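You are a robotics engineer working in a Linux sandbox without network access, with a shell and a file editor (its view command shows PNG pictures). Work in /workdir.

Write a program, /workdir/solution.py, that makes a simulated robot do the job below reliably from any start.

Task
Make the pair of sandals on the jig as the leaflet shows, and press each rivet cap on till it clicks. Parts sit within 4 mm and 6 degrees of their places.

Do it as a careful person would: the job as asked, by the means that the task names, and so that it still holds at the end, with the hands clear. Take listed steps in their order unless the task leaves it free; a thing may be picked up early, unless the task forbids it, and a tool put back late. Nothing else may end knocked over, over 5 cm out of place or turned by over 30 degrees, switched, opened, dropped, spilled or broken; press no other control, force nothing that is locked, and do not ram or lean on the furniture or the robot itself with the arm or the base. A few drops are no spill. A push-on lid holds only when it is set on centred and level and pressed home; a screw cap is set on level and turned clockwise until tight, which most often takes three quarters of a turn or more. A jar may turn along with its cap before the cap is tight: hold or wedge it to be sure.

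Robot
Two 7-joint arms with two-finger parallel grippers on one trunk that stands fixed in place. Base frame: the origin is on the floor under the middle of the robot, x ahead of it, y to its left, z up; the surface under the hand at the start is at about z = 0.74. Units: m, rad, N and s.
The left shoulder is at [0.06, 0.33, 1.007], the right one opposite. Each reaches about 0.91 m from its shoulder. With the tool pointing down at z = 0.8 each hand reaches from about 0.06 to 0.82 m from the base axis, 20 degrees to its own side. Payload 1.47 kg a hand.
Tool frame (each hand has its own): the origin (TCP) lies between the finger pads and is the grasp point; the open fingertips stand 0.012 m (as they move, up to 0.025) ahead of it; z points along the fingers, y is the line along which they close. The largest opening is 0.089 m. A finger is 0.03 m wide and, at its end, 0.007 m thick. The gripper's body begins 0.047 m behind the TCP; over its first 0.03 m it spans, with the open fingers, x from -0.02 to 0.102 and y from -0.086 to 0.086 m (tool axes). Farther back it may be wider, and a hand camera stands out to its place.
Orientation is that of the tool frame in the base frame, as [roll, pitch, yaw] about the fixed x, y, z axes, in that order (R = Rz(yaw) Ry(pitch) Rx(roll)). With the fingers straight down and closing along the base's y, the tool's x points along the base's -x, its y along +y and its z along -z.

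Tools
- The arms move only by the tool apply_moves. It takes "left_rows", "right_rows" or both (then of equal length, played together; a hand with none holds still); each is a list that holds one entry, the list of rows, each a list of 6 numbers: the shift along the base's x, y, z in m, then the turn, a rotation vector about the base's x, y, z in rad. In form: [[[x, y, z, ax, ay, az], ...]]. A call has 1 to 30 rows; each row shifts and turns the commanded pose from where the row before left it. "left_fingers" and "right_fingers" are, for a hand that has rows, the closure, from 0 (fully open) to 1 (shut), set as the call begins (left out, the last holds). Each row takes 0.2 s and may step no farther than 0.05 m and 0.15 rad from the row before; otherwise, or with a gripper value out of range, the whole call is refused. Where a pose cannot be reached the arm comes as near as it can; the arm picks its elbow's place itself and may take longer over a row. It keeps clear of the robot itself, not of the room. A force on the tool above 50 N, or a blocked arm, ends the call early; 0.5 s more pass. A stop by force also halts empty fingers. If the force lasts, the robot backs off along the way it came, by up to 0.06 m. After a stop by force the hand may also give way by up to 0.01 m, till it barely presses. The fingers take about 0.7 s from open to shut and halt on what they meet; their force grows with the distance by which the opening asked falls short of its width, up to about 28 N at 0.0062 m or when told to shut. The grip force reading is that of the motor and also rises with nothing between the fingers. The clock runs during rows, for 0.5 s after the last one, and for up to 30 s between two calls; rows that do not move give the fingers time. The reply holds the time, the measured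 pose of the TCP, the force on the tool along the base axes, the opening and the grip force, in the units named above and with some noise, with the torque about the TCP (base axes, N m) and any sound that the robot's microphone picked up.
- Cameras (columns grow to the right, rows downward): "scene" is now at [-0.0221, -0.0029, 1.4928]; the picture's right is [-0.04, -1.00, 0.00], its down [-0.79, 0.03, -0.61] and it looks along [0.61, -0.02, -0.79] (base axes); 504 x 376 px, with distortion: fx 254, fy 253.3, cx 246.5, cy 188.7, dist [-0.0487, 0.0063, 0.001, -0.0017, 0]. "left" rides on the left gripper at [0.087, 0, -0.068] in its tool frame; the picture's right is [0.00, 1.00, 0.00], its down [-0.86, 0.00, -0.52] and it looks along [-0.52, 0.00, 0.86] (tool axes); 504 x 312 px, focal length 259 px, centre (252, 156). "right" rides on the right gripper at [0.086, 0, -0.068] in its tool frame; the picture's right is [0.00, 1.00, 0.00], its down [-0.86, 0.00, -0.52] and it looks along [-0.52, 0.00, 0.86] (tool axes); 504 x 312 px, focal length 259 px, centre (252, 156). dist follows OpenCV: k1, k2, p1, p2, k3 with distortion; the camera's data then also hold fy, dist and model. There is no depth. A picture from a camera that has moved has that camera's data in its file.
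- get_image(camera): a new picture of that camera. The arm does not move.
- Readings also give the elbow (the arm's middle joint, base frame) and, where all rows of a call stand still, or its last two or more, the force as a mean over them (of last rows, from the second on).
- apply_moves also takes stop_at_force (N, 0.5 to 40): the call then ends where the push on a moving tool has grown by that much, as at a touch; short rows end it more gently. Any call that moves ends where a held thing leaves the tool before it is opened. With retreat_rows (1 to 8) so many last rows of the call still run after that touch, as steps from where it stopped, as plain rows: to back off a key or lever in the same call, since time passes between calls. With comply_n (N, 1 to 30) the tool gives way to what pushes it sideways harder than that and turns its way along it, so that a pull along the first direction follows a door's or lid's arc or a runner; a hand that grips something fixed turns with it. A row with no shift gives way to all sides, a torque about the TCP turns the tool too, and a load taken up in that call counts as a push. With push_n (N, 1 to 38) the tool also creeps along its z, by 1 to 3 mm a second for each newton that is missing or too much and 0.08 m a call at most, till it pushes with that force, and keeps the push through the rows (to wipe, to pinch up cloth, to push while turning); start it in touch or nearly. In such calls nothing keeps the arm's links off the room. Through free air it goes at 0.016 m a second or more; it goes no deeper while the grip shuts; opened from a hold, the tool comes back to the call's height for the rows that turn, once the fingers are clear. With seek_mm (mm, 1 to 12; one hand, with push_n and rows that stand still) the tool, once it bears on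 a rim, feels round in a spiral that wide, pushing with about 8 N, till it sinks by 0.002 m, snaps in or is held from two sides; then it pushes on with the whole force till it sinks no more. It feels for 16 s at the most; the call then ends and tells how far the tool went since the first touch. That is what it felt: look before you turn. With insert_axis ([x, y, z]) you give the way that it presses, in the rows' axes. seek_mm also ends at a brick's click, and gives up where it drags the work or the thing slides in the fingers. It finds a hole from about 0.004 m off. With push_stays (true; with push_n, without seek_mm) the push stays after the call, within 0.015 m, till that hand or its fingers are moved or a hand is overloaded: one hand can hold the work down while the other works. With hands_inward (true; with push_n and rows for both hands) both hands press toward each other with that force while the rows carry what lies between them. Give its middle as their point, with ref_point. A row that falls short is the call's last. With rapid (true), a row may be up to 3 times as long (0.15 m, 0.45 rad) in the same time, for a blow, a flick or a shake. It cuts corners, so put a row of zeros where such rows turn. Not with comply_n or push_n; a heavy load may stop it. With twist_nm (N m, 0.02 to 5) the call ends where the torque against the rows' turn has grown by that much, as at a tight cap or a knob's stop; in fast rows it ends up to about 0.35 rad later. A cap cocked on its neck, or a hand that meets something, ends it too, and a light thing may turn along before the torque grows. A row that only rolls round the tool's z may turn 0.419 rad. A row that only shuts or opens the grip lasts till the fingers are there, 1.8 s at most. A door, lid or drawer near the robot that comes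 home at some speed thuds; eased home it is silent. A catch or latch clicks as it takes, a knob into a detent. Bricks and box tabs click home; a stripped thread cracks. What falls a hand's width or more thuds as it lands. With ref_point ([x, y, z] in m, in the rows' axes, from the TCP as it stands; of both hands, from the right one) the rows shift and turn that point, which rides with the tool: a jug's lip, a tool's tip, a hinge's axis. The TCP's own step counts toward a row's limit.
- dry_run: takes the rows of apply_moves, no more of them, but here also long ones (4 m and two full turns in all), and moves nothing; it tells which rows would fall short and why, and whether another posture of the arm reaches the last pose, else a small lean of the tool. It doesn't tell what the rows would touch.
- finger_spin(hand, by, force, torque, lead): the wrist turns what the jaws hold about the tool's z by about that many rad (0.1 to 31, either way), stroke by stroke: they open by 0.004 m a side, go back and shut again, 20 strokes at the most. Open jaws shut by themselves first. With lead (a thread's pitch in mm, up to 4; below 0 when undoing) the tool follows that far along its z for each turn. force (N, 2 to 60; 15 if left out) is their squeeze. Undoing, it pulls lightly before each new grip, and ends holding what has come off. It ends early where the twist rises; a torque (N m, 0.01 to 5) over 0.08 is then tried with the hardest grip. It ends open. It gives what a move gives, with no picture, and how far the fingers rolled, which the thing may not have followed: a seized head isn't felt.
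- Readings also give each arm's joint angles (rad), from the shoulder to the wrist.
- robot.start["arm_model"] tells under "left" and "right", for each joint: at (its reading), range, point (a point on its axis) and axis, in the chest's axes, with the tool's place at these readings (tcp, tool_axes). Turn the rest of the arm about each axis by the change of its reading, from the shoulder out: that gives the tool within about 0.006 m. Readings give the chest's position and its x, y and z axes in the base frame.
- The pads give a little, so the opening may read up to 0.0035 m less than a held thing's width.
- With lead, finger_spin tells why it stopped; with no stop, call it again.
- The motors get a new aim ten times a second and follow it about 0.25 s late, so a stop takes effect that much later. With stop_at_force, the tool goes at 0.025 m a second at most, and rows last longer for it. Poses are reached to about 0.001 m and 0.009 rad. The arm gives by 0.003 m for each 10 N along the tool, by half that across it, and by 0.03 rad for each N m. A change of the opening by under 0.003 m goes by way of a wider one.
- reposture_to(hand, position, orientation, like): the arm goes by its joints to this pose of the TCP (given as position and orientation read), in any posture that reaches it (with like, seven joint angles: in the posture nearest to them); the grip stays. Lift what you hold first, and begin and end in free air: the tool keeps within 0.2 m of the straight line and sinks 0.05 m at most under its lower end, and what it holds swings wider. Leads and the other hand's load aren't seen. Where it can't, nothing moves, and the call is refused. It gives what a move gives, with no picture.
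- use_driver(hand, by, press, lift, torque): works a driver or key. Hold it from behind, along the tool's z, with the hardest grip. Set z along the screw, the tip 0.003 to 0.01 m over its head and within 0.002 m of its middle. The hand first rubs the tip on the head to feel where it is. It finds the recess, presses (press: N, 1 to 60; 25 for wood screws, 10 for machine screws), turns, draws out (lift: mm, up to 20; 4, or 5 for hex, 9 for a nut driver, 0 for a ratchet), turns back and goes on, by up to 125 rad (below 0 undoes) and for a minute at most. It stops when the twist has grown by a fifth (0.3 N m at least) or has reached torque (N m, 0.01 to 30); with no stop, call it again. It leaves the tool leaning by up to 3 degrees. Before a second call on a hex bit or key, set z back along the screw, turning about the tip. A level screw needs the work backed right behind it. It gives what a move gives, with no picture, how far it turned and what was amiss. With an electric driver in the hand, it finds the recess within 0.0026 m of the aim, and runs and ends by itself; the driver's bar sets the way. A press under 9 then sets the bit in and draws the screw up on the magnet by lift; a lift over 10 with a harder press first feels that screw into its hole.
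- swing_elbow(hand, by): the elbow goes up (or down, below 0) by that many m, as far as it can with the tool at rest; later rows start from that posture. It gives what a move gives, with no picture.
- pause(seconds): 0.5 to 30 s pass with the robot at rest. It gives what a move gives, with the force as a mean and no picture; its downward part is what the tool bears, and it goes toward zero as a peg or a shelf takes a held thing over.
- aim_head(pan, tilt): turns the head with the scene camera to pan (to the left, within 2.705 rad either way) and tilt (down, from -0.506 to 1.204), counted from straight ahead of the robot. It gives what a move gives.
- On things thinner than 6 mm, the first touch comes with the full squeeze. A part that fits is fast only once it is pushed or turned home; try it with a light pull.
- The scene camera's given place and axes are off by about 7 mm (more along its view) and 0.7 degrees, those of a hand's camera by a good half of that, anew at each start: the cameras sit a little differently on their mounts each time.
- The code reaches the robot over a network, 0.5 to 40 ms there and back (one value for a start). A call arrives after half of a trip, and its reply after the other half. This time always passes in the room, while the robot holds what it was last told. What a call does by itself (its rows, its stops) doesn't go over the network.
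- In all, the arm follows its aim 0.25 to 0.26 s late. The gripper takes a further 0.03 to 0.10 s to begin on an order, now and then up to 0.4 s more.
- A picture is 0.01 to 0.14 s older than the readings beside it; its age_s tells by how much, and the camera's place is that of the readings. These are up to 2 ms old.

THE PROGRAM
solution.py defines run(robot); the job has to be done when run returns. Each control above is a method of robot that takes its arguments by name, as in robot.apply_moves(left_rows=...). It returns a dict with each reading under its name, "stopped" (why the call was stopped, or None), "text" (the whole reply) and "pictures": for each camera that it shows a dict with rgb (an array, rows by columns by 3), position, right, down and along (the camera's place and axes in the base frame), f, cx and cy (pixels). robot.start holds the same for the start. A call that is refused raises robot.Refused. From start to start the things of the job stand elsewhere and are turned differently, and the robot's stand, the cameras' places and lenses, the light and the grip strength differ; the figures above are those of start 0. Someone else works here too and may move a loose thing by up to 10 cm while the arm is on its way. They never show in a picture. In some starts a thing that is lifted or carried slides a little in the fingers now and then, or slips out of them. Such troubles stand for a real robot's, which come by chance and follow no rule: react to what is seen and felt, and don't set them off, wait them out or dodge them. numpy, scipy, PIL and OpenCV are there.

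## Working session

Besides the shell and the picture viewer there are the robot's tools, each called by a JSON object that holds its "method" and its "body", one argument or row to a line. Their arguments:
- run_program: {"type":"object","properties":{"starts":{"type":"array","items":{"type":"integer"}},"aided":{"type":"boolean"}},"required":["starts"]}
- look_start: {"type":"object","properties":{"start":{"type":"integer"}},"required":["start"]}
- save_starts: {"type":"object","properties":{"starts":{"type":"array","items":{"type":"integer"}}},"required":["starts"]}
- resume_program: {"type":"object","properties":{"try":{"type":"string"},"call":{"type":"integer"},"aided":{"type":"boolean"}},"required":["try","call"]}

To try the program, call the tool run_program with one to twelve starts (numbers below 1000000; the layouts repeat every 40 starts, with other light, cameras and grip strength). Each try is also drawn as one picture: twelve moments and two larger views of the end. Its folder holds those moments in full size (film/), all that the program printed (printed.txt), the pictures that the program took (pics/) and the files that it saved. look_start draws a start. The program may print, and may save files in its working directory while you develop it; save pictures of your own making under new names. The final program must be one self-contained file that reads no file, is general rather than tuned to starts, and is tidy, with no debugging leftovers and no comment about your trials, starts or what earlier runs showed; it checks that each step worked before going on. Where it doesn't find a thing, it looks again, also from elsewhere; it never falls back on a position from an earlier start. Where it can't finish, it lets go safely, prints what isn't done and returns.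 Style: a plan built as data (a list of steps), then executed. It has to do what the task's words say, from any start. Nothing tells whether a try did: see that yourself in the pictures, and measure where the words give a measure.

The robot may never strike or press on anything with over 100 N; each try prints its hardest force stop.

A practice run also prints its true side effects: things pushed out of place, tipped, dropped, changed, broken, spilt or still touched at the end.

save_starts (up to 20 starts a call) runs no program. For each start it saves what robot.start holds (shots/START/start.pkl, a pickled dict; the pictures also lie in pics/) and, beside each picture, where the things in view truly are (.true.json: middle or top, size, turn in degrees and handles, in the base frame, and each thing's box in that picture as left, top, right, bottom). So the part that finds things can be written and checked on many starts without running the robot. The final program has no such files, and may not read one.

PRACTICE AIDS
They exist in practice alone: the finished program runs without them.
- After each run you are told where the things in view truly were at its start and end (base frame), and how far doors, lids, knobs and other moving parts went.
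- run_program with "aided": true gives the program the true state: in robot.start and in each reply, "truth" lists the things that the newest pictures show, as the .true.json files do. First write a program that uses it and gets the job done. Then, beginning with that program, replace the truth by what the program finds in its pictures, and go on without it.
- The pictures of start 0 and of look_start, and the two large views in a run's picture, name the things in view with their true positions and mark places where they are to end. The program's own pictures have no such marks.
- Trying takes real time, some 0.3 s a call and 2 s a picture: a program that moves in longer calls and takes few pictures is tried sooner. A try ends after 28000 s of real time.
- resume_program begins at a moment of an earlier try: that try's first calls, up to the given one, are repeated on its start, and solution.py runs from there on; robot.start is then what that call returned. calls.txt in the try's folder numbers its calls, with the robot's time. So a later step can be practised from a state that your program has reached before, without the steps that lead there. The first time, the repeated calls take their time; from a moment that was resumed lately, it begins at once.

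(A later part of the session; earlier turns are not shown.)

View /workdir/tmp/m0.png

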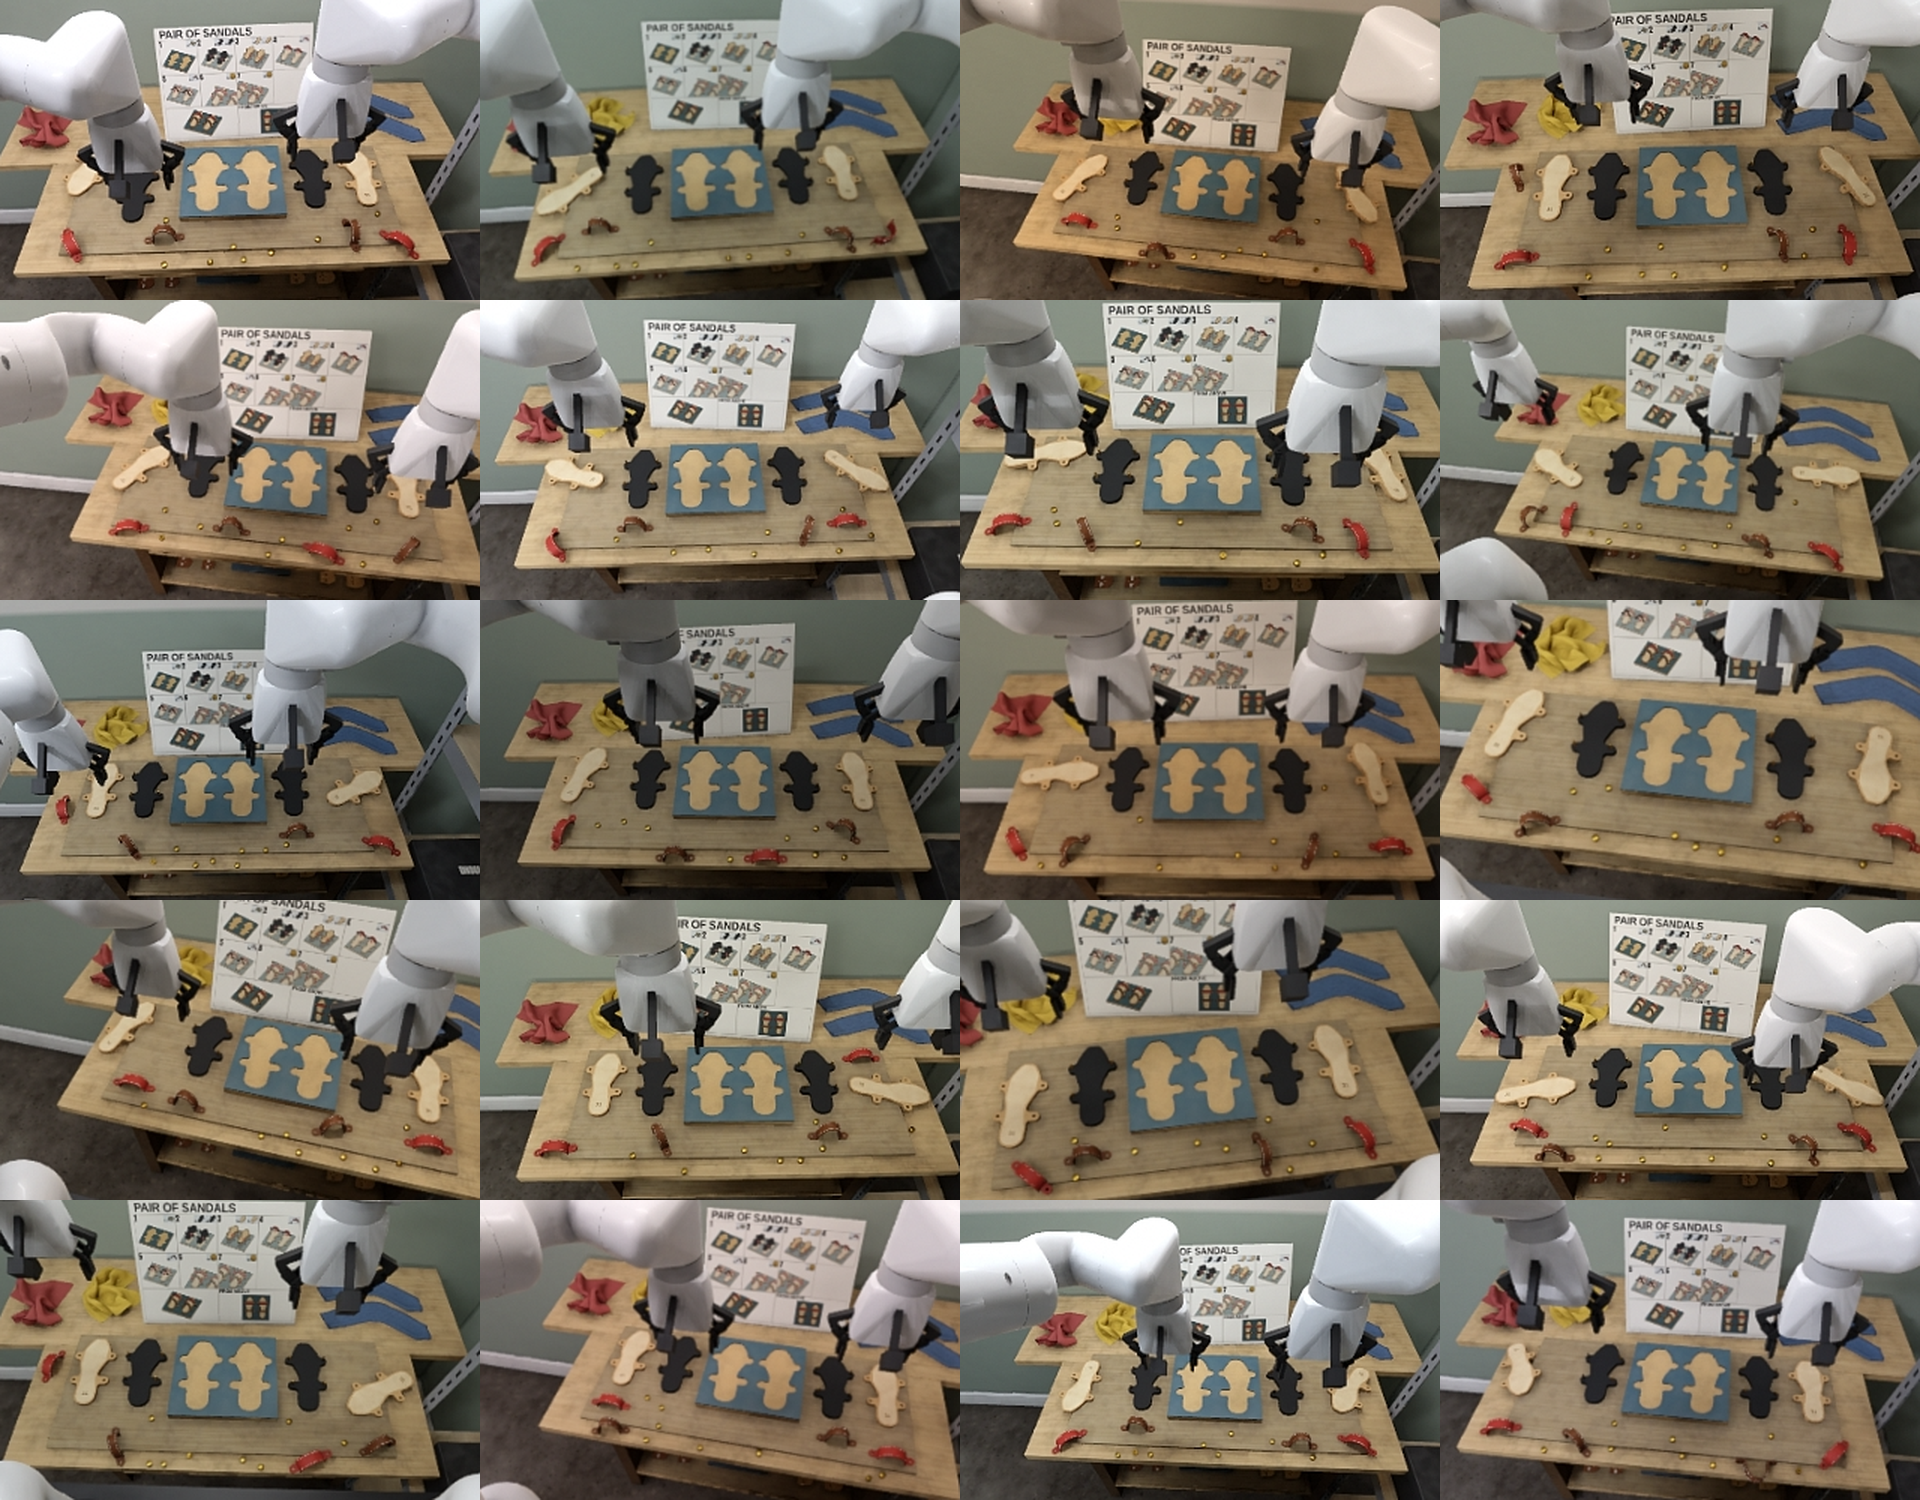

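```bash
cd /workdir; cat > tmp/tr.py <<'E'
import json,collections
import numpy as np
def truth(s):
    out=[]
    for c in ('scene','left','right'):
        for t in json.load(open(f'/workdir/shots/{s}/pics/000_{c}.true.json'))['things']:
            if not any(o['name']==t['name'] and o['centre']==t['centre'] for o in out): out.append(t)
    return out
if __name__=='__main__':
    by=collections.defaultdict(list)
    for s in range(40):
        T=truth(s)
        if len(T)!=16: print(s,len(T),collections.Counter(t['name'] for t in T))
        for t in T: by[t['name']].append((s,t))
    for n,l in by.items():
        c=np.array([t['centre'] for s,t in l])
        print(n,len(l),c.min(0),c.max(0),set(tuple(t['size']) for s,t in l))
        if 'cap' in n:
            print([(s,t['tilt'],t['centre']) for s,t in l if t['tilt']>0])
        elif 'strap' in n:
            print([(s,t['tilt'],t['centre'],t['yaw']) for s,t in l if t['tilt']>0 or t['centre'][0]>0.56 or t['centre'][0]<0.40])
        else: print([(s,t['centre'][0],t['centre'][1],t['yaw'])+((t['tilt'],) if t['tilt'] else ()) for s,t in l])
E
python3 tmp/tr.py
```

```text
3 12 Counter({'red toe strap': 2, 'brown instep strap': 2, 'left-foot sandal sole': 1, 'left-foot cork footbed': 1, 'right-foot sandal sole': 1, 'right-foot cork footbed': 1, 'sandal jig': 1, 'sandal making board': 1, 'blue sock': 1, 'sandal leaflet': 1})
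5 14 Counter({'rivet cap': 3, 'red toe strap': 2, 'brown instep strap': 2, 'left-foot sandal sole': 1, 'left-foot cork footbed': 1, 'right-foot sandal sole': 1, 'right-foot cork footbed': 1, 'sandal jig': 1, 'sandal making board': 1, 'blue sock': 1})
11 14 Counter({'rivet cap': 4, 'red toe strap': 2, 'brown instep strap': 2, 'left-foot sandal sole': 1, 'left-foot cork footbed': 1, 'right-foot sandal sole': 1, 'right-foot cork footbed': 1, 'sandal jig': 1, 'sandal making board': 1})
16 14 Counter({'red toe strap': 2, 'brown instep strap': 2, 'rivet cap': 2, 'left-foot sandal sole': 1, 'left-foot cork footbed': 1, 'right-foot sandal sole': 1, 'right-foot cork footbed': 1, 'sandal jig': 1, 'sandal making board': 1, 'yellow duster': 1, 'sandal leaflet': 1})
20 13 Counter({'red toe strap': 2, 'brown instep strap': 2, 'rivet cap': 2, 'left-foot sandal sole': 1, 'left-foot cork footbed': 1, 'right-foot sandal sole': 1, 'right-foot cork footbed': 1, 'sandal jig': 1, 'sandal making board': 1, 'sandal leaflet': 1})
21 14 Counter({'rivet cap': 4, 'red toe strap': 2, 'brown instep strap': 2, 'left-foot sandal sole': 1, 'left-foot cork footbed': 1, 'right-foot sandal sole': 1, 'right-foot cork footbed': 1, 'sandal jig': 1, 'sandal making board': 1})
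24 15 Counter({'rivet cap': 5, 'red toe strap': 2, 'brown instep strap': 2, 'left-foot sandal sole': 1, 'left-foot cork footbed': 1, 'right-foot sandal sole': 1, 'right-foot cork footbed': 1, 'sandal jig': 1, 'sandal making board': 1})
25 15 Counter({'red toe strap': 2, 'brown instep strap': 2, 'blue sock': 2, 'left-foot sandal sole': 1, 'left-foot cork footbed': 1, 'right-foot sandal sole': 1, 'right-foot cork footbed': 1, 'rivet cap': 1, 'sandal jig': 1, 'sandal making board': 1, 'sandal leaflet': 1, 'yellow duster': 1})
28 14 Counter({'rivet cap': 3, 'red toe strap': 2, 'brown instep strap': 2, 'left-foot sandal sole': 1, 'left-foot cork footbed': 1, 'right-foot sandal sole': 1, 'right-foot cork footbed': 1, 'sandal jig': 1, 'sandal making board': 1, 'sandal leaflet': 1})
30 14 Counter({'red toe strap': 2, 'brown instep strap': 2, 'rivet cap': 2, 'left-foot sandal sole': 1, 'left-foot cork footbed': 1, 'right-foot sandal sole': 1, 'right-foot cork footbed': 1, 'sandal jig': 1, 'sandal making board': 1, 'sandal leaflet': 1, 'blue sock': 1})
33 11 Counter({'red toe strap': 2, 'brown instep strap': 2, 'left-foot sandal sole': 1, 'left-foot cork footbed': 1, 'right-foot sandal sole': 1, 'right-foot cork footbed': 1, 'sandal jig': 1, 'sandal making board': 1, 'sandal leaflet': 1})
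35 13 Counter({'red toe strap': 2, 'brown instep strap': 2, 'left-foot sandal sole': 1, 'left-foot cork footbed': 1, 'right-foot sandal sole': 1, 'right-foot cork footbed': 1, 'rivet cap': 1, 'sandal jig': 1, 'sandal making board': 1, 'sandal leaflet': 1, 'yellow duster': 1})
37 15 Counter({'rivet cap': 5, 'red toe strap': 2, 'brown instep strap': 2, 'left-foot sandal sole': 1, 'left-foot cork footbed': 1, 'right-foot sandal sole': 1, 'right-foot cork footbed': 1, 'sandal jig': 1, 'sandal making board': 1})
39 15 Counter({'rivet cap': 5, 'red toe strap': 2, 'brown instep strap': 2, 'left-foot sandal sole': 1, 'left-foot cork footbed': 1, 'right-foot sandal sole': 1, 'right-foot cork footbed': 1, 'sandal jig': 1, 'sandal making board': 1})
left-foot sandal sole 40 [0.45  0.16  0.764] [0.664 0.26  0.764] {(0.107, 0.2, 0.03)}
[(0, 0.623, 0.248, -91.0), (1, 0.6, 0.16, -90.0), (2, 0.6, 0.26, -90.0), (3, 0.5, 0.16, -90.0), (4, 0.65, 0.21, -90.0), (5, 0.55, 0.21, -90.0), (6, 0.65, 0.21, -90.0), (7, 0.6, 0.26, -90.0), (8, 0.6, 0.26, -90.0), (9, 0.55, 0.21, -90.0), (10, 0.55, 0.21, -90.0), (11, 0.5, 0.26, -90.0), (12, 0.6, 0.26, -90.0), (13, 0.55, 0.16, -90.0), (14, 0.45, 0.16, -90.0), (15, 0.65, 0.21, -90.0), (16, 0.45, 0.26, -90.0), (17, 0.6, 0.26, -90.0), (18, 0.6, 0.21, -90.0), (19, 0.6, 0.26, -90.0), (20, 0.5, 0.21, -90.0), (21, 0.55, 0.21, -90.0), (22, 0.664, 0.211, -89.0), (23, 0.6, 0.21, -90.0), (24, 0.55, 0.21, -90.0), (25, 0.45, 0.16, -90.0), (26, 0.6, 0.16, -90.0), (27, 0.55, 0.21, -90.0), (28, 0.5, 0.16, -90.0), (29, 0.65, 0.21, -90.0), (30, 0.5, 0.26, -90.0), (31, 0.6, 0.26, -90.0), (32, 0.55, 0.16, -90.0), (33, 0.45, 0.16, -90.0), (34, 0.55, 0.26, -90.0), (35, 0.45, 0.21, -90.0), (36, 0.55, 0.26, -90.0), (37, 0.6, 0.26, -90.0), (38, 0.55, 0.21, -90.0), (39, 0.55, 0.26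, -90.0)]
left-foot cork footbed 40 [0.421 0.292 0.751] [0.709 0.483 0.754] {(0.106, 0.2, 0.01)}
[(0, 0.709, 0.391, 83.0), (1, 0.588, 0.354, 39.0, 6), (2, 0.578, 0.44, -115.0), (3, 0.5, 0.292, -90.0), (4, 0.638, 0.38, -122.0), (5, 0.57, 0.403, -25.0, 6), (6, 0.7, 0.389, -165.0), (7, 0.572, 0.45, -33.0), (8, 0.6, 0.392, -90.0), (9, 0.563, 0.395, -106.0), (10, 0.561, 0.383, -173.0), (11, 0.521, 0.451, -104.0), (12, 0.615, 0.483, -107.0, 6), (13, 0.55, 0.292, -90.0), (14, 0.421, 0.314, -96.0), (15, 0.597, 0.391, -166.0), (16, 0.45, 0.392, -90.0), (17, 0.6, 0.392, -90.0), (18, 0.582, 0.401, 83.0), (19, 0.596, 0.483, 117.0, 6), (20, 0.5, 0.342, -90.0), (21, 0.55, 0.342, -90.0), (22, 0.621, 0.362, 101.0, 9), (23, 0.536, 0.394, 178.0), (24, 0.567, 0.387, 143.0), (25, 0.457, 0.372, -72.0, 6), (26, 0.654, 0.347, -19.0), (27, 0.578, 0.417, -136.0, 6), (28, 0.515, 0.384, -106.0, 6), (29, 0.665, 0.387, 90.0), (30, 0.49, 0.452, 66.0), (31, 0.595, 0.41, 83.0), (32, 0.55, 0.292, -90.0), (33, 0.49, 0.318, -78.0), (34, 0.527, 0.439, 84.0), (35, 0.446, 0.367, -111.0), (36, 0.619, 0.448, -176.0), (37, 0.583, 0.474, 50.0, 6), (38, 0.588, 0.365, 80.0), (39, 0.574, 0.418, 112.0)]
red toe strap 80 [ 0.225 -0.443  0.753] [0.627 0.504 0.763] {(0.104, 0.026, 0.029)}
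[(0, 6, [0.439, -0.378, 0.76], -132.0), (1, 8, [0.416, 0.382, 0.76], 139.0), (1, 90, [0.391, -0.443, 0.753], 129.0), (3, 6, [0.302, 0.35, 0.76], -79.0), (3, 0, [0.319, -0.395, 0.763], -5.0), (4, 7, [0.432, 0.356, 0.76], 102.0), (4, 14, [0.423, -0.118, 0.76], -109.0), (5, 27, [0.348, 0.403, 0.759], 26.0), (5, 0, [0.39, -0.332, 0.763], -90.0), (6, 6, [0.489, 0.424, 0.76], -75.0), (7, 6, [0.407, 0.359, 0.76], -179.0), (7, 6, [0.385, -0.301, 0.76], 54.0), (8, 6, [0.403, -0.367, 0.76], -112.0), (9, 0, [0.38, 0.402, 0.763], -14.0), (9, 0, [0.319, -0.095, 0.754], 90.0), (10, 0, [0.368, 0.442, 0.754], -146.0), (10, 6, [0.362, -0.406, 0.76], -94.0), (11, 6, [0.35, 0.48, 0.76], -126.0), (11, 6, [0.342, -0.358, 0.76], -111.0), (13, 6, [0.362, 0.374, 0.76], -86.0), (13, 0, [0.627, -0.383, 0.763], 90.0), (14, 0, [0.255, 0.278, 0.763], 48.0), (14, 6, [0.259, -0.382, 0.76], -158.0), (15, 6, [0.475, -0.39, 0.76], 49.0), (16, 7, [0.225, -0.145, 0.76], 114.0), (18, 6, [0.392, 0.387, 0.76], -50.0), (19, 6, [0.406, 0.462, 0.76], -80.0), (20, 6, [0.314, 0.308, 0.76], -4.0), (20, 0, [0.33, -0.378, 0.763], 137.0), (21, 6, [0.333, 0.318, 0.76], -109.0), (21, 6, [0.365, -0.418, 0.76], 104.0), (22, 0, [0.395, 0.348, 0.754], -130.0), (22, 6, [0.404, -0.427, 0.76], 53.0), (23, 0, [0.381, -0.406, 0.754], 114.0), (24, 0, [0.38, 0.376, 0.763], -127.0), (24, 0, [0.39, -0.332, 0.763], -90.0), (25, 6, [0.244, 0.317, 0.76], 139.0), (26, 7, [0.391, 0.356, 0.76], -177.0), (26, 6, [0.465, -0.431, 0.76], -90.0), (27, 0, [0.375, 0.307, 0.763], -172.0), (27, 0, [0.342, -0.298, 0.763], -95.0), (28, 6, [0.307, 0.323, 0.76], -162.0), (28, 6, [0.327, -0.421, 0.76], 99.0), (29, 7, [0.483, 0.438, 0.76], 129.0), (29, 6, [0.492, -0.4, 0.76], -84.0), (30, 0, [0.312, 0.386, 0.763], -147.0), (30, 6, [0.386, -0.361, 0.76],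 138.0), (31, 9, [0.421, 0.488, 0.759], -34.0), (31, 18, [0.422, -0.359, 0.76], 11.0), (32, 90, [0.311, 0.333, 0.753], -86.0), (32, 6, [0.333, -0.303, 0.76], -69.0), (33, 0, [0.266, 0.3, 0.763], 153.0), (33, 7, [0.229, -0.151, 0.76], 73.0), (34, 0, [0.348, 0.424, 0.763], -115.0), (34, 0, [0.39, -0.282, 0.763], -90.0), (35, 0, [0.29, 0.342, 0.763], -90.0), (35, 6, [0.231, -0.223, 0.76], 70.0), (36, 0, [0.373, 0.482, 0.754], 21.0), (36, 6, [0.387, -0.378, 0.76], -88.0), (37, 6, [0.41, 0.45, 0.76], -107.0), (37, 6, [0.399, -0.338, 0.76], 78.0), (38, 0, [0.382, -0.308, 0.763], -147.0), (39, 6, [0.35, 0.211, 0.76], 35.0)]
brown instep strap 80 [ 0.206 -0.471  0.75 ] [0.676 0.48  0.772] {(0.094, 0.02, 0.047)}
[(1, 7, [0.388, -0.328, 0.769], 43.0), (2, 0, [0.363, 0.171, 0.764], -89.0), (3, 0, [0.324, -0.238, 0.772], 16.0), (5, 0, [0.39, 0.21, 0.772], -90.0), (5, 0, [0.372, -0.223, 0.772], -22.0), (7, 7, [0.394, 0.456, 0.769], -30.0), (7, 7, [0.391, -0.133, 0.769], -120.0), (9, 0, [0.319, 0.12, 0.764], 91.0), (9, 0, [0.389, -0.289, 0.772], -128.0), (10, 7, [0.346, 0.303, 0.769], 143.0), (10, 7, [0.352, -0.221, 0.769], -22.0), (11, 7, [0.281, 0.333, 0.769], -65.0), (11, 0, [0.34, -0.15, 0.772], -90.0), (13, 0, [0.386, 0.134, 0.772], -154.0), (13, 0, [0.39, -0.25, 0.772], -90.0), (14, 0, [0.282, 0.17, 0.772], -87.0), (14, 7, [0.247, -0.172, 0.769], 7.0), (15, 7, [0.437, -0.26, 0.769], -142.0), (16, 7, [0.246, 0.288, 0.769], -162.0), (16, 0, [0.264, -0.303, 0.772], -69.0), (17, 0, [0.371, 0.369, 0.764], -78.0), (19, 7, [0.387, 0.27, 0.769], -127.0), (19, 90, [0.359, -0.14, 0.75], 92.0), (20, 0, [0.3, 0.189, 0.772], -134.0), (20, 0, [0.322, -0.19, 0.772], 36.0), (21, 0, [0.39, 0.21, 0.772], -90.0), (21, 7, [0.334, -0.185, 0.769], -77.0), (23, 7, [0.676, 0.389, 0.769], -87.0), (24, 0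, [0.38, 0.236, 0.772], -5.0), (24, 0, [0.345, -0.339, 0.772], -85.0), (25, 0, [0.311, 0.206, 0.772], 72.0), (25, 0, [0.279, -0.208, 0.772], -115.0), (26, 7, [0.524, 0.344, 0.769], 91.0), (27, 7, [0.346, 0.385, 0.769], 130.0), (27, 0, [0.39, -0.2, 0.772], -90.0), (28, 90, [0.258, 0.0, 0.75], 92.0), (28, 0, [0.34, -0.25, 0.772], -90.0), (29, 7, [0.452, -0.236, 0.769], 156.0), (30, 0, [0.311, 0.255, 0.772], -98.0), (30, 7, [0.283, -0.144, 0.769], -123.0), (31, 7, [0.401, 0.274, 0.769], 164.0), (32, 0, [0.38, 0.117, 0.772], -15.0), (32, 0, [0.371, -0.471, 0.764], 177.0), (33, 0, [0.312, 0.407, 0.764], -159.0), (33, 0, [0.283, -0.271, 0.772], -162.0), (34, 0, [0.39, 0.26, 0.772], -90.0), (34, 0, [0.373, -0.168, 0.772], -170.0), (35, 90, [0.206, 0.349, 0.75], 101.0), (35, 0, [0.29, -0.2, 0.772], -90.0), (36, 0, [0.367, 0.375, 0.772], -14.0), (36, 0, [0.39, -0.15, 0.772], -90.0), (38, 0, [0.39, 0.21, 0.772], -90.0), (39, 0, [0.315, 0.48, 0.764], -95.0), (39, 0, [0.39, -0.15, 0.772], -90.0)]
right-foot sandal sole 40 [ 0.45  -0.25   0.764] [ 0.65  -0.15   0.764] {(0.107, 0.2, 0.03)}
[(0, 0.65, -0.2, -90.0), (1, 0.6, -0.25, -90.0), (2, 0.6, -0.15, -90.0), (3, 0.5, -0.25, -90.0), (4, 0.65, -0.2, -90.0), (5, 0.55, -0.2, -90.0), (6, 0.65, -0.2, -90.0), (7, 0.6, -0.15, -90.0), (8, 0.6, -0.15, -90.0), (9, 0.55, -0.2, -90.0), (10, 0.55, -0.2, -90.0), (11, 0.5, -0.15, -90.0), (12, 0.6, -0.15, -90.0), (13, 0.55, -0.25, -90.0), (14, 0.45, -0.25, -90.0), (15, 0.65, -0.2, -90.0), (16, 0.45, -0.15, -90.0), (17, 0.6, -0.15, -90.0), (18, 0.6, -0.2, -90.0), (19, 0.6, -0.15, -90.0), (20, 0.523, -0.211, 101.0), (21, 0.55, -0.2, -90.0), (22, 0.6, -0.25, -90.0), (23, 0.6, -0.2, -90.0), (24, 0.55, -0.2, -90.0), (25, 0.45, -0.25, -90.0), (26, 0.6, -0.25, -90.0), (27, 0.55, -0.2, -90.0), (28, 0.5, -0.25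, -90.0), (29, 0.65, -0.2, -90.0), (30, 0.5, -0.15, -90.0), (31, 0.6, -0.15, -90.0), (32, 0.55, -0.25, -90.0), (33, 0.45, -0.25, -90.0), (34, 0.55, -0.15, -90.0), (35, 0.45, -0.2, -90.0), (36, 0.55, -0.15, -90.0), (37, 0.6, -0.15, -90.0), (38, 0.55, -0.2, -90.0), (39, 0.55, -0.15, -90.0)]
right-foot cork footbed 40 [ 0.408 -0.471  0.751] [ 0.676 -0.282  0.754] {(0.106, 0.2, 0.01)}
[(0, 0.65, -0.332, -90.0), (1, 0.6, -0.382, -90.0), (2, 0.617, -0.346, 110.0, 8), (3, 0.512, -0.452, -63.0, 8), (4, 0.65, -0.332, -90.0), (5, 0.559, -0.396, 141.0, 6), (6, 0.666, -0.424, -75.0, 6), (7, 0.651, -0.327, -176.0), (8, 0.594, -0.337, -150.0), (9, 0.552, -0.356, -90.0), (10, 0.578, -0.406, -88.0, 8), (11, 0.507, -0.329, 78.0), (12, 0.6, -0.282, -90.0), (13, 0.515, -0.427, 166.0), (14, 0.45, -0.382, -90.0), (15, 0.631, -0.397, 149.0, 6), (16, 0.408, -0.331, 31.0), (17, 0.6, -0.282, -90.0), (18, 0.601, -0.391, 54.0), (19, 0.6, -0.282, -90.0), (20, 0.518, -0.37, 94.0), (21, 0.525, -0.376, -4.0), (22, 0.6, -0.382, -90.0), (23, 0.587, -0.427, 72.0, 6), (24, 0.563, -0.384, 117.0), (25, 0.434, -0.441, -92.0), (26, 0.6, -0.382, -90.0), (27, 0.516, -0.407, 62.0, 7), (28, 0.517, -0.442, -90.0), (29, 0.676, -0.382, 147.0), (30, 0.502, -0.337, 179.0), (31, 0.6, -0.282, -90.0), (32, 0.562, -0.439, 176.0), (33, 0.476, -0.471, -92.0, 7), (34, 0.55, -0.282, -90.0), (35, 0.45, -0.332, -90.0), (36, 0.56, -0.293, -85.0), (37, 0.6, -0.282, -90.0), (38, 0.55, -0.332, -90.0), (39, 0.55, -0.282, -90.0)]
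rivet cap 238 [ 0.216 -0.457  0.745] [0.718 0.438 0.754] {(0.013, 0.013, 0.009)}
[(0, 85, [0.41, 0.059, 0.746]), (1, 88, [0.362, -0.05, 0.746]), (2, 180, [0.369, -0.221, 0.745]), (4, 180, [0.422, 0.269, 0.745]), (6, 180, [0.422, -0.04, 0.745]), (7, 180, [0.375, 0.291, 0.745]), (8, 180, [0.371, 0.214, 0.745]), (10, 90, [0.313, -0.141, 0.746]), (12, 89, [0.385, -0.222, 0.746]), (18, 180, [0.37, 0.206, 0.745]), (19, 180, [0.371, -0.235, 0.745]), (22, 88, [0.363, -0.003, 0.746]), (26, 180, [0.374, -0.252, 0.745]), (31, 180, [0.367, 0.095, 0.745]), (32, 85, [0.313, -0.179, 0.746])]
sandal jig 16 [ 0.44  -0.045  0.759] [0.59  0.055 0.759] {(0.256, 0.236, 0.02)}
[(3, 0.49, -0.045, -90.0), (5, 0.54, 0.005, -90.0), (11, 0.49, 0.055, -90.0), (14, 0.44, -0.045, -90.0), (16, 0.44, 0.055, -90.0), (20, 0.49, 0.005, -90.0), (21, 0.54, 0.005, -90.0), (24, 0.54, 0.005, -90.0), (25, 0.44, -0.045, -90.0), (28, 0.49, -0.045, -90.0), (30, 0.49, 0.055, -90.0), (33, 0.44, -0.045, -90.0), (35, 0.44, 0.005, -90.0), (36, 0.54, 0.055, -90.0), (37, 0.59, 0.055, -90.0), (39, 0.54, 0.055, -90.0)]
sandal making board 17 [ 0.405 -0.045  0.744] [0.555 0.055 0.744] {(0.8, 0.33, 0.009)}
[(3, 0.455, -0.045, -90.0), (5, 0.505, 0.005, -90.0), (11, 0.455, 0.055, -90.0), (14, 0.405, -0.045, -90.0), (16, 0.405, 0.055, -90.0), (20, 0.455, 0.005, -90.0), (21, 0.505, 0.005, -90.0), (22, 0.555, -0.045, -90.0), (24, 0.505, 0.005, -90.0), (25, 0.405, -0.045, -90.0), (28, 0.455, -0.045, -90.0), (30, 0.455, 0.055, -90.0), (33, 0.405, -0.045, -90.0), (35, 0.405, 0.005, -90.0), (36, 0.505, 0.055, -90.0), (37, 0.555, 0.055, -90.0), (39, 0.505, 0.055, -90.0)]Traceback (most recent call last):
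  File "/workdir/tmp/tr.py", line 17, in <module>
    print(n,len(l),c.min(0),c.max(0),set(tuple(t['size']) for s,t in l))
                                     ~~~^^^^^^^^^^^^^^^^^^^^^^^^^^^^^^^
  File "/workdir/tmp/tr.py", line 17, in <genexpr>
    print(n,len(l),c.min(0),c.max(0),set(tuple(t['size']) for s,t in l))
                                               ~^^^^^^^^
KeyError: 'size'
```

```bash
cd /workdir; cat > tmp/base0.py <<'E'
import numpy as np, pickle, time
from scipy.spatial.transform import Rotation as Rot
from PIL import Image
def Rz(a): return Rot.from_euler('z',a).as_matrix()
def Ry(a): return Rot.from_euler('y',a).as_matrix()
def Rx(a): return Rot.from_euler('x',a).as_matrix()
DOWN=np.diag([-1.,1,-1])
class B:
    def __init__(s,robot):
        s.r=robot; s.last=robot.start; s.n=0
    def pose(s,h):
        return np.array(s.last[h+'_position']), Rot.from_euler('xyz',s.last[h+'_orientation']).as_matrix()
    def go(s,h,p,R=None,step=0.04,fingers=None,**kw):
        p0,R0=s.pose(h)
        if R is None: R=R0
        d=np.array(p)-p0; w=Rot.from_matrix(R@R0.T).as_rotvec()
        n=max(1,int(np.ceil(max(np.linalg.norm(d)/step,np.linalg.norm(w)/0.14))))
        rows=[list(map(float,np.r_[d,w]/n))]*n
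        while rows:
            a={h+'_rows':[rows[:30]]}; rows=rows[30:]
            if fingers is not None: a[h+'_fingers']=fingers
            t=time.time()
            s.last=s.r.apply_moves(**a,**kw)
            p1,R1=s.pose(h)
            print('go',h,np.round(p,4),'->',p1,'err',np.round(p1-p,4),np.round(Rot.from_matrix(R1@R.T).as_rotvec(),4),s.last['stopped'],list(s.last.get('pictures',{})),'w',s.last[h+'_width'],'F',s.last[h+'_wrist_force'],'t',s.last['time'],round(time.time()-t,2))
            if s.last['stopped']: break
        return s.last
    def snap(s,cam,name):
        r=s.r.get_image(camera=cam)
        pic=dict(r['pictures'][cam])
        pickle.dump((pic,{k:v for k,v in r.items() if k!='pictures'}),open(f'{name}.pkl','wb'))
        Image.fromarray(pic['rgb']).save(f'{name}.png')
        return r
E
cat tmp/base0.py > solution.py; cat >> solution.py <<'E'
def run(robot):
    b=B(robot)
    print(robot.start['truth'])
    r=b.go('left',[0.35,0.35,1.0],DOWN)
    print(r['text']); print(r.keys())
    r=b.snap('scene','s0'); print(r['text']); print(r.keys())
    # leaflet
    b.go('right',[0.55,0.0,1.0],DOWN)
    for i,(p,pit) in enumerate([([0.66,0.0,0.98],-0.9),([0.70,0.07,0.98],-0.9),([0.70,-0.07,0.98],-0.9),([0.70,-0.07,0.90],-0.9),([0.70,0.07,0.90],-0.9)]):
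        b.go('right',p,Ry(pit)@DOWN); b.snap('right',f'leaf{i}')
    b.go('right',[0.6,0.0,0.95],DOWN)
    for n,p in [('jig',[0.6,0.005,0.86]),('jigR',[0.6,-0.055,0.82]),('sole',[0.61,-0.2,0.83]),('bed',[0.61,-0.332,0.82]),('red',[0.42,-0.378,0.83]),('brown',[0.45,-0.268,0.84]),('cap',[0.45,-0.189,0.79]),('capside',[0.40,0.059,0.79])]:
        b.go('right',[p[0],p[1],0.86],DOWN)
        b.go('right',p,DOWN); b.snap('right',n)
        b.go('right',[p[0],p[1],0.86],DOWN)
    for c in (0.25,0.5,0.75,0.9,1.0):
        b.go('right',b.pose('right')[0],DOWN,fingers=c)
        b.go('right',b.pose('right')[0],DOWN,fingers=c)
        b.snap('right',f'fing{c}')
E
```

```text
(no output)
```

{"method": "run_program", "body": {
  "starts": [0],
  "aided": true
}}

```text
start 0: the program ran to its end; ended at 56 s after 61 calls; force stops 0; side effects: none; picture: runs/004_start0/film.png
truly, at the start (base frame, m): left-foot sandal sole middle [0.623, 0.248, 0.764], turned -91.0 degrees; left-foot cork footbed middle [0.709, 0.391, 0.754], turned 83.0 degrees; red toe strap middle [0.464, 0.377, 0.763], turned 29.0 degrees; brown instep strap middle [0.474, 0.165, 0.772], turned -85.0 degrees; right-foot sandal sole middle [0.65, -0.2, 0.764], turned -90.0 degrees; right-foot cork footbed middle [0.65, -0.332, 0.754], turned -90.0 degrees; red toe strap middle [0.439, -0.378, 0.76], turned -132.0 degrees; brown instep strap middle [0.469, -0.268, 0.772], turned -173.0 degrees; rivet cap middle [0.415, -0.016, 0.745], turned 85.0 degrees; rivet cap middle [0.408, 0.161, 0.745], turned 162.0 degrees; rivet cap middle [0.525, 0.166, 0.754], turned -128.0 degrees; rivet cap middle [0.444, 0.006, 0.754], turned -84.0 degrees; rivet cap middle [0.431, -0.08, 0.745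], turned -12.0 degrees; rivet cap middle [0.525, -0.346, 0.754], turned -124.0 degrees; rivet cap middle [0.41, 0.059, 0.746], turned -83.0 degrees; rivet cap middle [0.457, -0.189, 0.754], turned -112.0 degrees
truly, at the end (base frame, m): left-foot sandal sole middle [0.623, 0.248, 0.764], turned -91.0 degrees; left-foot cork footbed middle [0.709, 0.391, 0.754], turned 83.0 degrees; red toe strap middle [0.464, 0.377, 0.763], turned 29.0 degrees; brown instep strap middle [0.474, 0.165, 0.772], turned -85.0 degrees; right-foot sandal sole middle [0.623, -0.187, 0.764], turned -89.0 degrees; red toe strap middle [0.439, -0.378, 0.76], turned -132.0 degrees; brown instep strap middle [0.469, -0.268, 0.772], turned -173.0 degrees; rivet cap middle [0.415, -0.016, 0.745], turned 85.0 degrees; rivet cap middle [0.408, 0.161, 0.745], turned 162.0 degrees; rivet cap middle [0.525, 0.166, 0.754], turned -128.0 degrees; rivet cap middle [0.444, 0.006, 0.754], turned -84.0 degrees; rivet cap middle [0.431, -0.08, 0.745], turned -12.0 degrees; rivet cap middle [0.41, 0.059, 0.746], turned -83.0 degrees; sandal making board middle [0.605, 0.005, 0.744], turned -90.0 degrees; sandal jig middle [0.64, 0.005, 0.759], turned -90.0 degrees
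 [-0.0076  0.     -0.0016] None [] w 0.0891 F [-0.1, 0.0, -0.6] t 37.7 1.05
go right [ 0.45  -0.189  0.79 ] -> [ 0.449  -0.1882  0.7906] err [-0.001   0.0008  0.0006] [0.0016 0.     0.0066] None [] w 0.0891 F [0.4, 0.6, -0.5] t 38.8 1.04
go right [ 0.45  -0.189  0.86 ] -> [ 0.4503 -0.1896  0.8606] err [ 0.0003 -0.0006  0.0006] [ 0.0066 -0.     -0.0016] None [] w 0.0891 F [-0.2, 0.6, -0.7] t 39.9 1.05
go right [0.4   0.059 0.86 ] -> [0.4011 0.0575 0.8601] err [ 0.0011 -0.0015  0.0001] [-0.0046  0.002  -0.0016] None [] w 0.0891 F [0.5, -0.2, -0.4] t 42.6 2.26
go right [0.4   0.059 0.79 ] -> [0.4    0.0591 0.7885] err [ 0.      0.0001 -0.0015] [-0.0016 -0.003   0.0006] None [] w 0.0891 F [-0.1, -0.1, -0.7] t 43.7 1.45
go right [0.4   0.059 0.86 ] -> [0.3998 0.0603 0.8617] err [-0.0002  0.0013  0.0017] [ 0.0036  0.002  -0.0006] None [] w 0.0891 F [0.2, 0.3, -1.1] t 45.6 1.6
go right [0.3998 0.0603 0.8617] -> [0.3998 0.0602 0.8616] err [ 0.     -0.0001 -0.0001] [ 0.0036  0.002  -0.0006] None [] w 0.0668 F [-0.1, 0.0, -0.5] t 46.9 1.03
go right [0.3998 0.0602 0.8616] -> [0.3997 0.0604 0.8617] err [-0.0001  0.0002  0.0001] [-0.0056 -0.007   0.0004] None [] w 0.0668 F [0.3, -0.1, -0.3] t 47.6 0.7
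go right [0.3997 0.0604 0.8617] -> [0.3999 0.0604 0.8616] err [ 0.0002  0.     -0.0001] [-0.0056  0.002  -0.0004] None [] w 0.0446 F [0.4, -0.3, -0.8] t 49.0 1.44
go right [0.3999 0.0604 0.8616] -> [0.3998 0.0602 0.8615] err [-0.0001 -0.0002 -0.0001] [ 0.0036  0.002  -0.0006] None [] w 0.0446 F [-0.4, 0.7, 0.3] t 49.7 1.18
go right [0.3998 0.0602 0.8615] -> [0.3998 0.0602 0.8616] err [0.     0.     0.0001] [ 0.0046  0.002  -0.0006] None [] w 0.022 F [-0.1, 0.0, 0.3] t 51.1 1.2
go right [0.3998 0.0602 0.8616] -> [0.3994 0.0605 0.8616] err [-0.0004  0.0003  0.    ] [-0.0036 -0.007   0.0016] None [] w 0.022 F [0.1, 0.5, 1.0] t 51.9 0.86
go right [0.3994 0.0605 0.8616] -> [0.3994 0.0595 0.8615] err [ 0.     -0.001  -0.0001] [-0.0016  0.005  -0.0016] None [] w 0.0079 F [-0.5, 0.8, 0.9] t 53.5 1.38
go right [0.3994 0.0595 0.8615] -> [0.3993 0.0596 0.8616] err [-0.0001  0.0001  0.0001] [-0.0016  0.005  -0.0016] None [] w 0.0079 F [-0.1, 1.3, 0.7] t 54.3 0.92
go right [0.3993 0.0596 0.8616] -> [0.3992 0.0595 0.8616] err [-0.0001 -0.0001  0.    ] [ 0.0066 -0.003  -0.0016] None [] w 0.0002 F [0.5, -0.6, -0.4] t 55.7 1.31
go right [0.3992 0.0595 0.8616] -> [0.3993 0.0596 0.8615] err [ 0.0001  0.0001 -0.0001] [-0.0016 -0.003   0.0076] None [] w 0.0002 F [0.9, -0.2, -0.1] t 56.4 0.83
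```

```bash
cd /workdir; ls runs/004_start0 runs/004_start0/pics | head -120; head -c 7000 runs/004_start0/printed.txt | tail -c 4200; cat > tmp/mont.py <<'E'
import sys
from PIL import Image
def mont(files,out,cols=2,sc=2):
    ims=[Image.open(f).convert('RGB') for f in files]
    w=int(max(i.width for i in ims)*sc); h=int(max(i.height for i in ims)*sc)
    M=Image.new('RGB',(cols*w,((len(ims)+cols-1)//cols)*h))
    for k,i in enumerate(ims): M.paste(i.resize((int(i.width*sc),int(i.height*sc)),Image.LANCZOS),((k%cols)*w,(k//cols)*h))
    M.save(out)
if __name__=='__main__':
    mont(sys.argv[4:],sys.argv[1],int(sys.argv[2]),float(sys.argv[3]))
E
cd runs/004_start0; python3 -c "
from PIL import Image
for i in range(5): Image.open(f'leaf{i}.png').rotate(180).save(f'/workdir/tmp/l{i}.png')
"; cd /workdir; python3 tmp/mont.py tmp/a.png 2 2 tmp/l1.png tmp/l2.png tmp/l4.png tmp/l3.png
```

```text
runs/004_start0:
bed.pkl
bed.png
brown.pkl
brown.png
calls.txt
cap.pkl
cap.png
capside.pkl
capside.png
film
film.png
fing0.25.pkl
fing0.25.png
fing0.5.pkl
fing0.5.png
fing0.75.pkl
fing0.75.png
fing0.9.pkl
fing0.9.png
fing1.0.pkl
fing1.0.png
jig.pkl
jig.png
jigR.pkl
jigR.png
leaf0.pkl
leaf0.png
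leaf1.pkl
leaf1.png
leaf2.pkl
leaf2.png
leaf3.pkl
leaf3.png
leaf4.pkl
leaf4.png
pics
printed.txt
red.pkl
red.png
s0.pkl
s0.png
sole.pkl
sole.png
solution.py

runs/004_start0/pics:
000_left.json
000_left.png
000_right.json
000_right.png
000_scene.json
000_scene.png
002_scene.json
002_scene.png
005_right.json
005_right.png
008_right.json
008_right.png
010_right.json
010_right.png
012_right.json
012_right.png
015_right.json
015_right.png
019_right.json
019_right.png
024_right.json
024_right.png
029_right.json
029_right.png
033_right.json
033_right.png
038_right.json
038_right.png
043_right.json
043_right.png
047_right.json
047_right.png
052_right.json
052_right.png
056_right.json
056_right.png
060_right.json
060_right.png
063_right.json
063_right.png
067_right.json
067_right.png
070_right.json
070_right.png
96]
right_position: [0.4392, -0.1461, 1.0538]
right_orientation: [3.141, 0.0, -3.141]
right_wrist_force: [0.5, 0.4, 0.4]
right_ft_torque: [-0.01, -0.01, 0.01]
right_width: 0.0891
right_grasp_force: 0.0
right_joint angles: [1.454, -0.325, -0.864, 1.995, -0.251, 1.37, -2.473]
right_elbow: [0.0942, -0.396, 1.2998]
left joints allow a turn about the tool's z of: [1.222, -6.283]
chest position: [0.0001, 0.0001, 1.0069]
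chest axes: [[1.0, 0.0, 0.0], [0.0, 1.0, 0.0], [0.0, 0.0, 1.0]]
head pan, tilt: [-0.037, 0.911]
dict_keys(['stopped', 'text', 'time', 'left_position', 'left_orientation', 'left_wrist_force', 'left_ft_torque', 'left_width', 'left_grasp_force', 'left_joint angles', 'left_elbow', 'right_position', 'right_orientation', 'right_wrist_force', 'right_ft_torque', 'right_width', 'right_grasp_force', 'right_joint angles', 'right_elbow', "left joints allow a turn about the tool's z of", 'chest position', 'chest axes', 'head pan, tilt', 'truth', 'pictures'])
taken
dict_keys(['stopped', 'text', 'taken', 'truth', 'pictures'])
go right [0.55 0.   1.  ] -> [5.500e-01 3.000e-04 9.998e-01] err [ 0.      0.0003 -0.0002] [-0.0016  0.002   0.0006] None [] w 0.0891 F [-0.3, 0.7, -0.2] t 4.4 1.97
go right [0.66 0.   0.98] -> [ 6.593e-01 -1.000e-04  9.802e-01] err [-0.0007 -0.0001  0.0002] [-0.0022  0.001  -0.0032] None [] w 0.0891 F [-1.1, 0.1, 0.6] t 6.5 2.19
go right [0.7  0.07 0.98] -> [0.7007 0.0715 0.9799] err [ 0.0007  0.0015 -0.0001] [ 0.0041 -0.004  -0.0014] None [] w 0.0891 F [-0.3, 0.5, -0.1] t 8.0 1.51
go right [ 0.7  -0.07  0.98] -> [ 0.6997 -0.0704  0.9792] err [-0.0003 -0.0004 -0.0008] [0.0029 0.005  0.002 ] None [] w 0.0891 F [0.3, 0.2, 1.0] t 10.2 2.23
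go right [ 0.7  -0.07  0.9 ] -> [ 0.7004 -0.0713  0.9007] err [ 0.0004 -0.0013  0.0007] [-0.0047 -0.002  -0.0004] None [] w 0.0891 F [0.6, -0.3, -0.3] t 12.1 1.85
go right [0.7  0.07 0.9 ] -> [0.7006 0.0694 0.9003] err [ 0.0006 -0.0006  0.0003] [-0.006  -0.002  -0.0039] None [] w 0.0891 F [0.5, -1.1, -0.5] t 13.6 1.67
go right [0.6  0.   0.95] -> [0.5985 0.0012 0.9493] err [-0.0015  0.0012 -0.0007] [ 0.0106 -0.004  -0.0036] None [] w 0.0891 F [-0.2, -0.1, -0.7] t 16.5 2.9
go right [0.6   0.005 0.86 ] -> [0.6002 0.0047 0.8595] err [ 0.0002 -0.0003 -0.0005] [-0.0006  0.005   0.0036] None [] w 0.0891 F [-0.1, 0.4, -0.3] t 17.6 1.32
go right [0.6   0.005 0.86 ] -> [0.6002 0.0047 0.8596] err [ 0.0002 -0.0003 -0.0004] [ 0.0006 -0.     -0.0036] None [] w 0.0891 F [0.5, 0.2, -1.0] t 18.4 0.9
go right [0.6   0.005 0.86 ] -> [0.6002 0.0051 0.8606] err [0.0002 0.0001 0.0006] [ 0.0006 -0.     -0.0036] None [] w 0.0891 F [0.0, -0.5, -0.6] t 19.2 0.98
go right [ 0.6   -0.055  0.86 ] -> [ 0.5995 -0.0542  0.8598] err [-0.0005  0.0008 -0.0002] [0.0016 0.     0.0066] None [] w 0.0891 F [-0.2, 0.0, -0.5] t 20.3 1.84
go right [ 0.6   -0.055  0.82 ] -> [ 0.6012 -0.0551  0.8215] err [ 0.0012 -0.0001  0.0015] [-0.0006 -0.002  -0.0036] None [] w 0.0891 F [-0.1, -0.1, 0.9] t 21.1 1.0
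go right [ 0.6   -0.055  0.86 ] -> [ 0.5989 -0.0553  0.859 ] err [-0.0011 -0.0003 -0.001 ] [-0.0016  0.002   0.0056] None [] w 0.0891 F [0.2, -1.1, -0.6] t 22.0 1.12
go right [ 0.61 -0.2   0.86] -> [ 0.6106 -0.1984  0.8587] err [ 0.0006  0.0016 -0.0013] [-0.0036  0.     -0.0036] None [] w 0.0891 F [-0.1, 0.4, -0.1] t 24.1 2.45
go right [ 0.61 -0.2   0.83] -> [ 0.6103 -0.2002  0.8315] err [ 0.0003 -0.0002  0.0015] [ 0.0036 -0.     -0.0006] None [] w 0.0891 F [-0.8, 0.1, 0.1] t 24.8 2.32
go right [ 0.61 -0.2   0.86] -> [ 0.6093 -0.2017  0.8589] err [-0.0007 -0.0017 -0.0011] [-0.0036  0.     -0.0036] None [] w 0.0891 F [0.2, 0.9, -0.2] t 26.5 3.02
go right [ 0.61  -0.332  0.86 ] -> [ 0.6096 -0.3319  0.8613] err [-0.0004  0.0001  0.0013] [-0.0006 -0.002   0.0016] None [] w 0.0891 F [0.2, -0.8, -0.5] t 28.0 1.82
go right [ 0.61  -0.332  0.82 ] -> [ 0.611  -0.3319  0.8189] err [ 0.001   0.0001 -0.0011] [ 0.0016 -0.002   0.0016] None [] w 0.0891 F [-0.1, -0.1, 0.0] t 28.9 1.09
go right [ 0.61  -0.332  0.86 ] -> [ 0.6103 -0.3322  0.8601] err [ 0.0003 -0.0002  0.0001] [0.0016 0.     0.0016] None [] w 0.0891 F [0.4, 0.2, -0.1] t 30.1 1.17
go right [ 0.42  -0.378  0.86 ] -> [ 0.4185 -0.3776  0.8603] err [-0.0015  0.0004  0.0003]
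```

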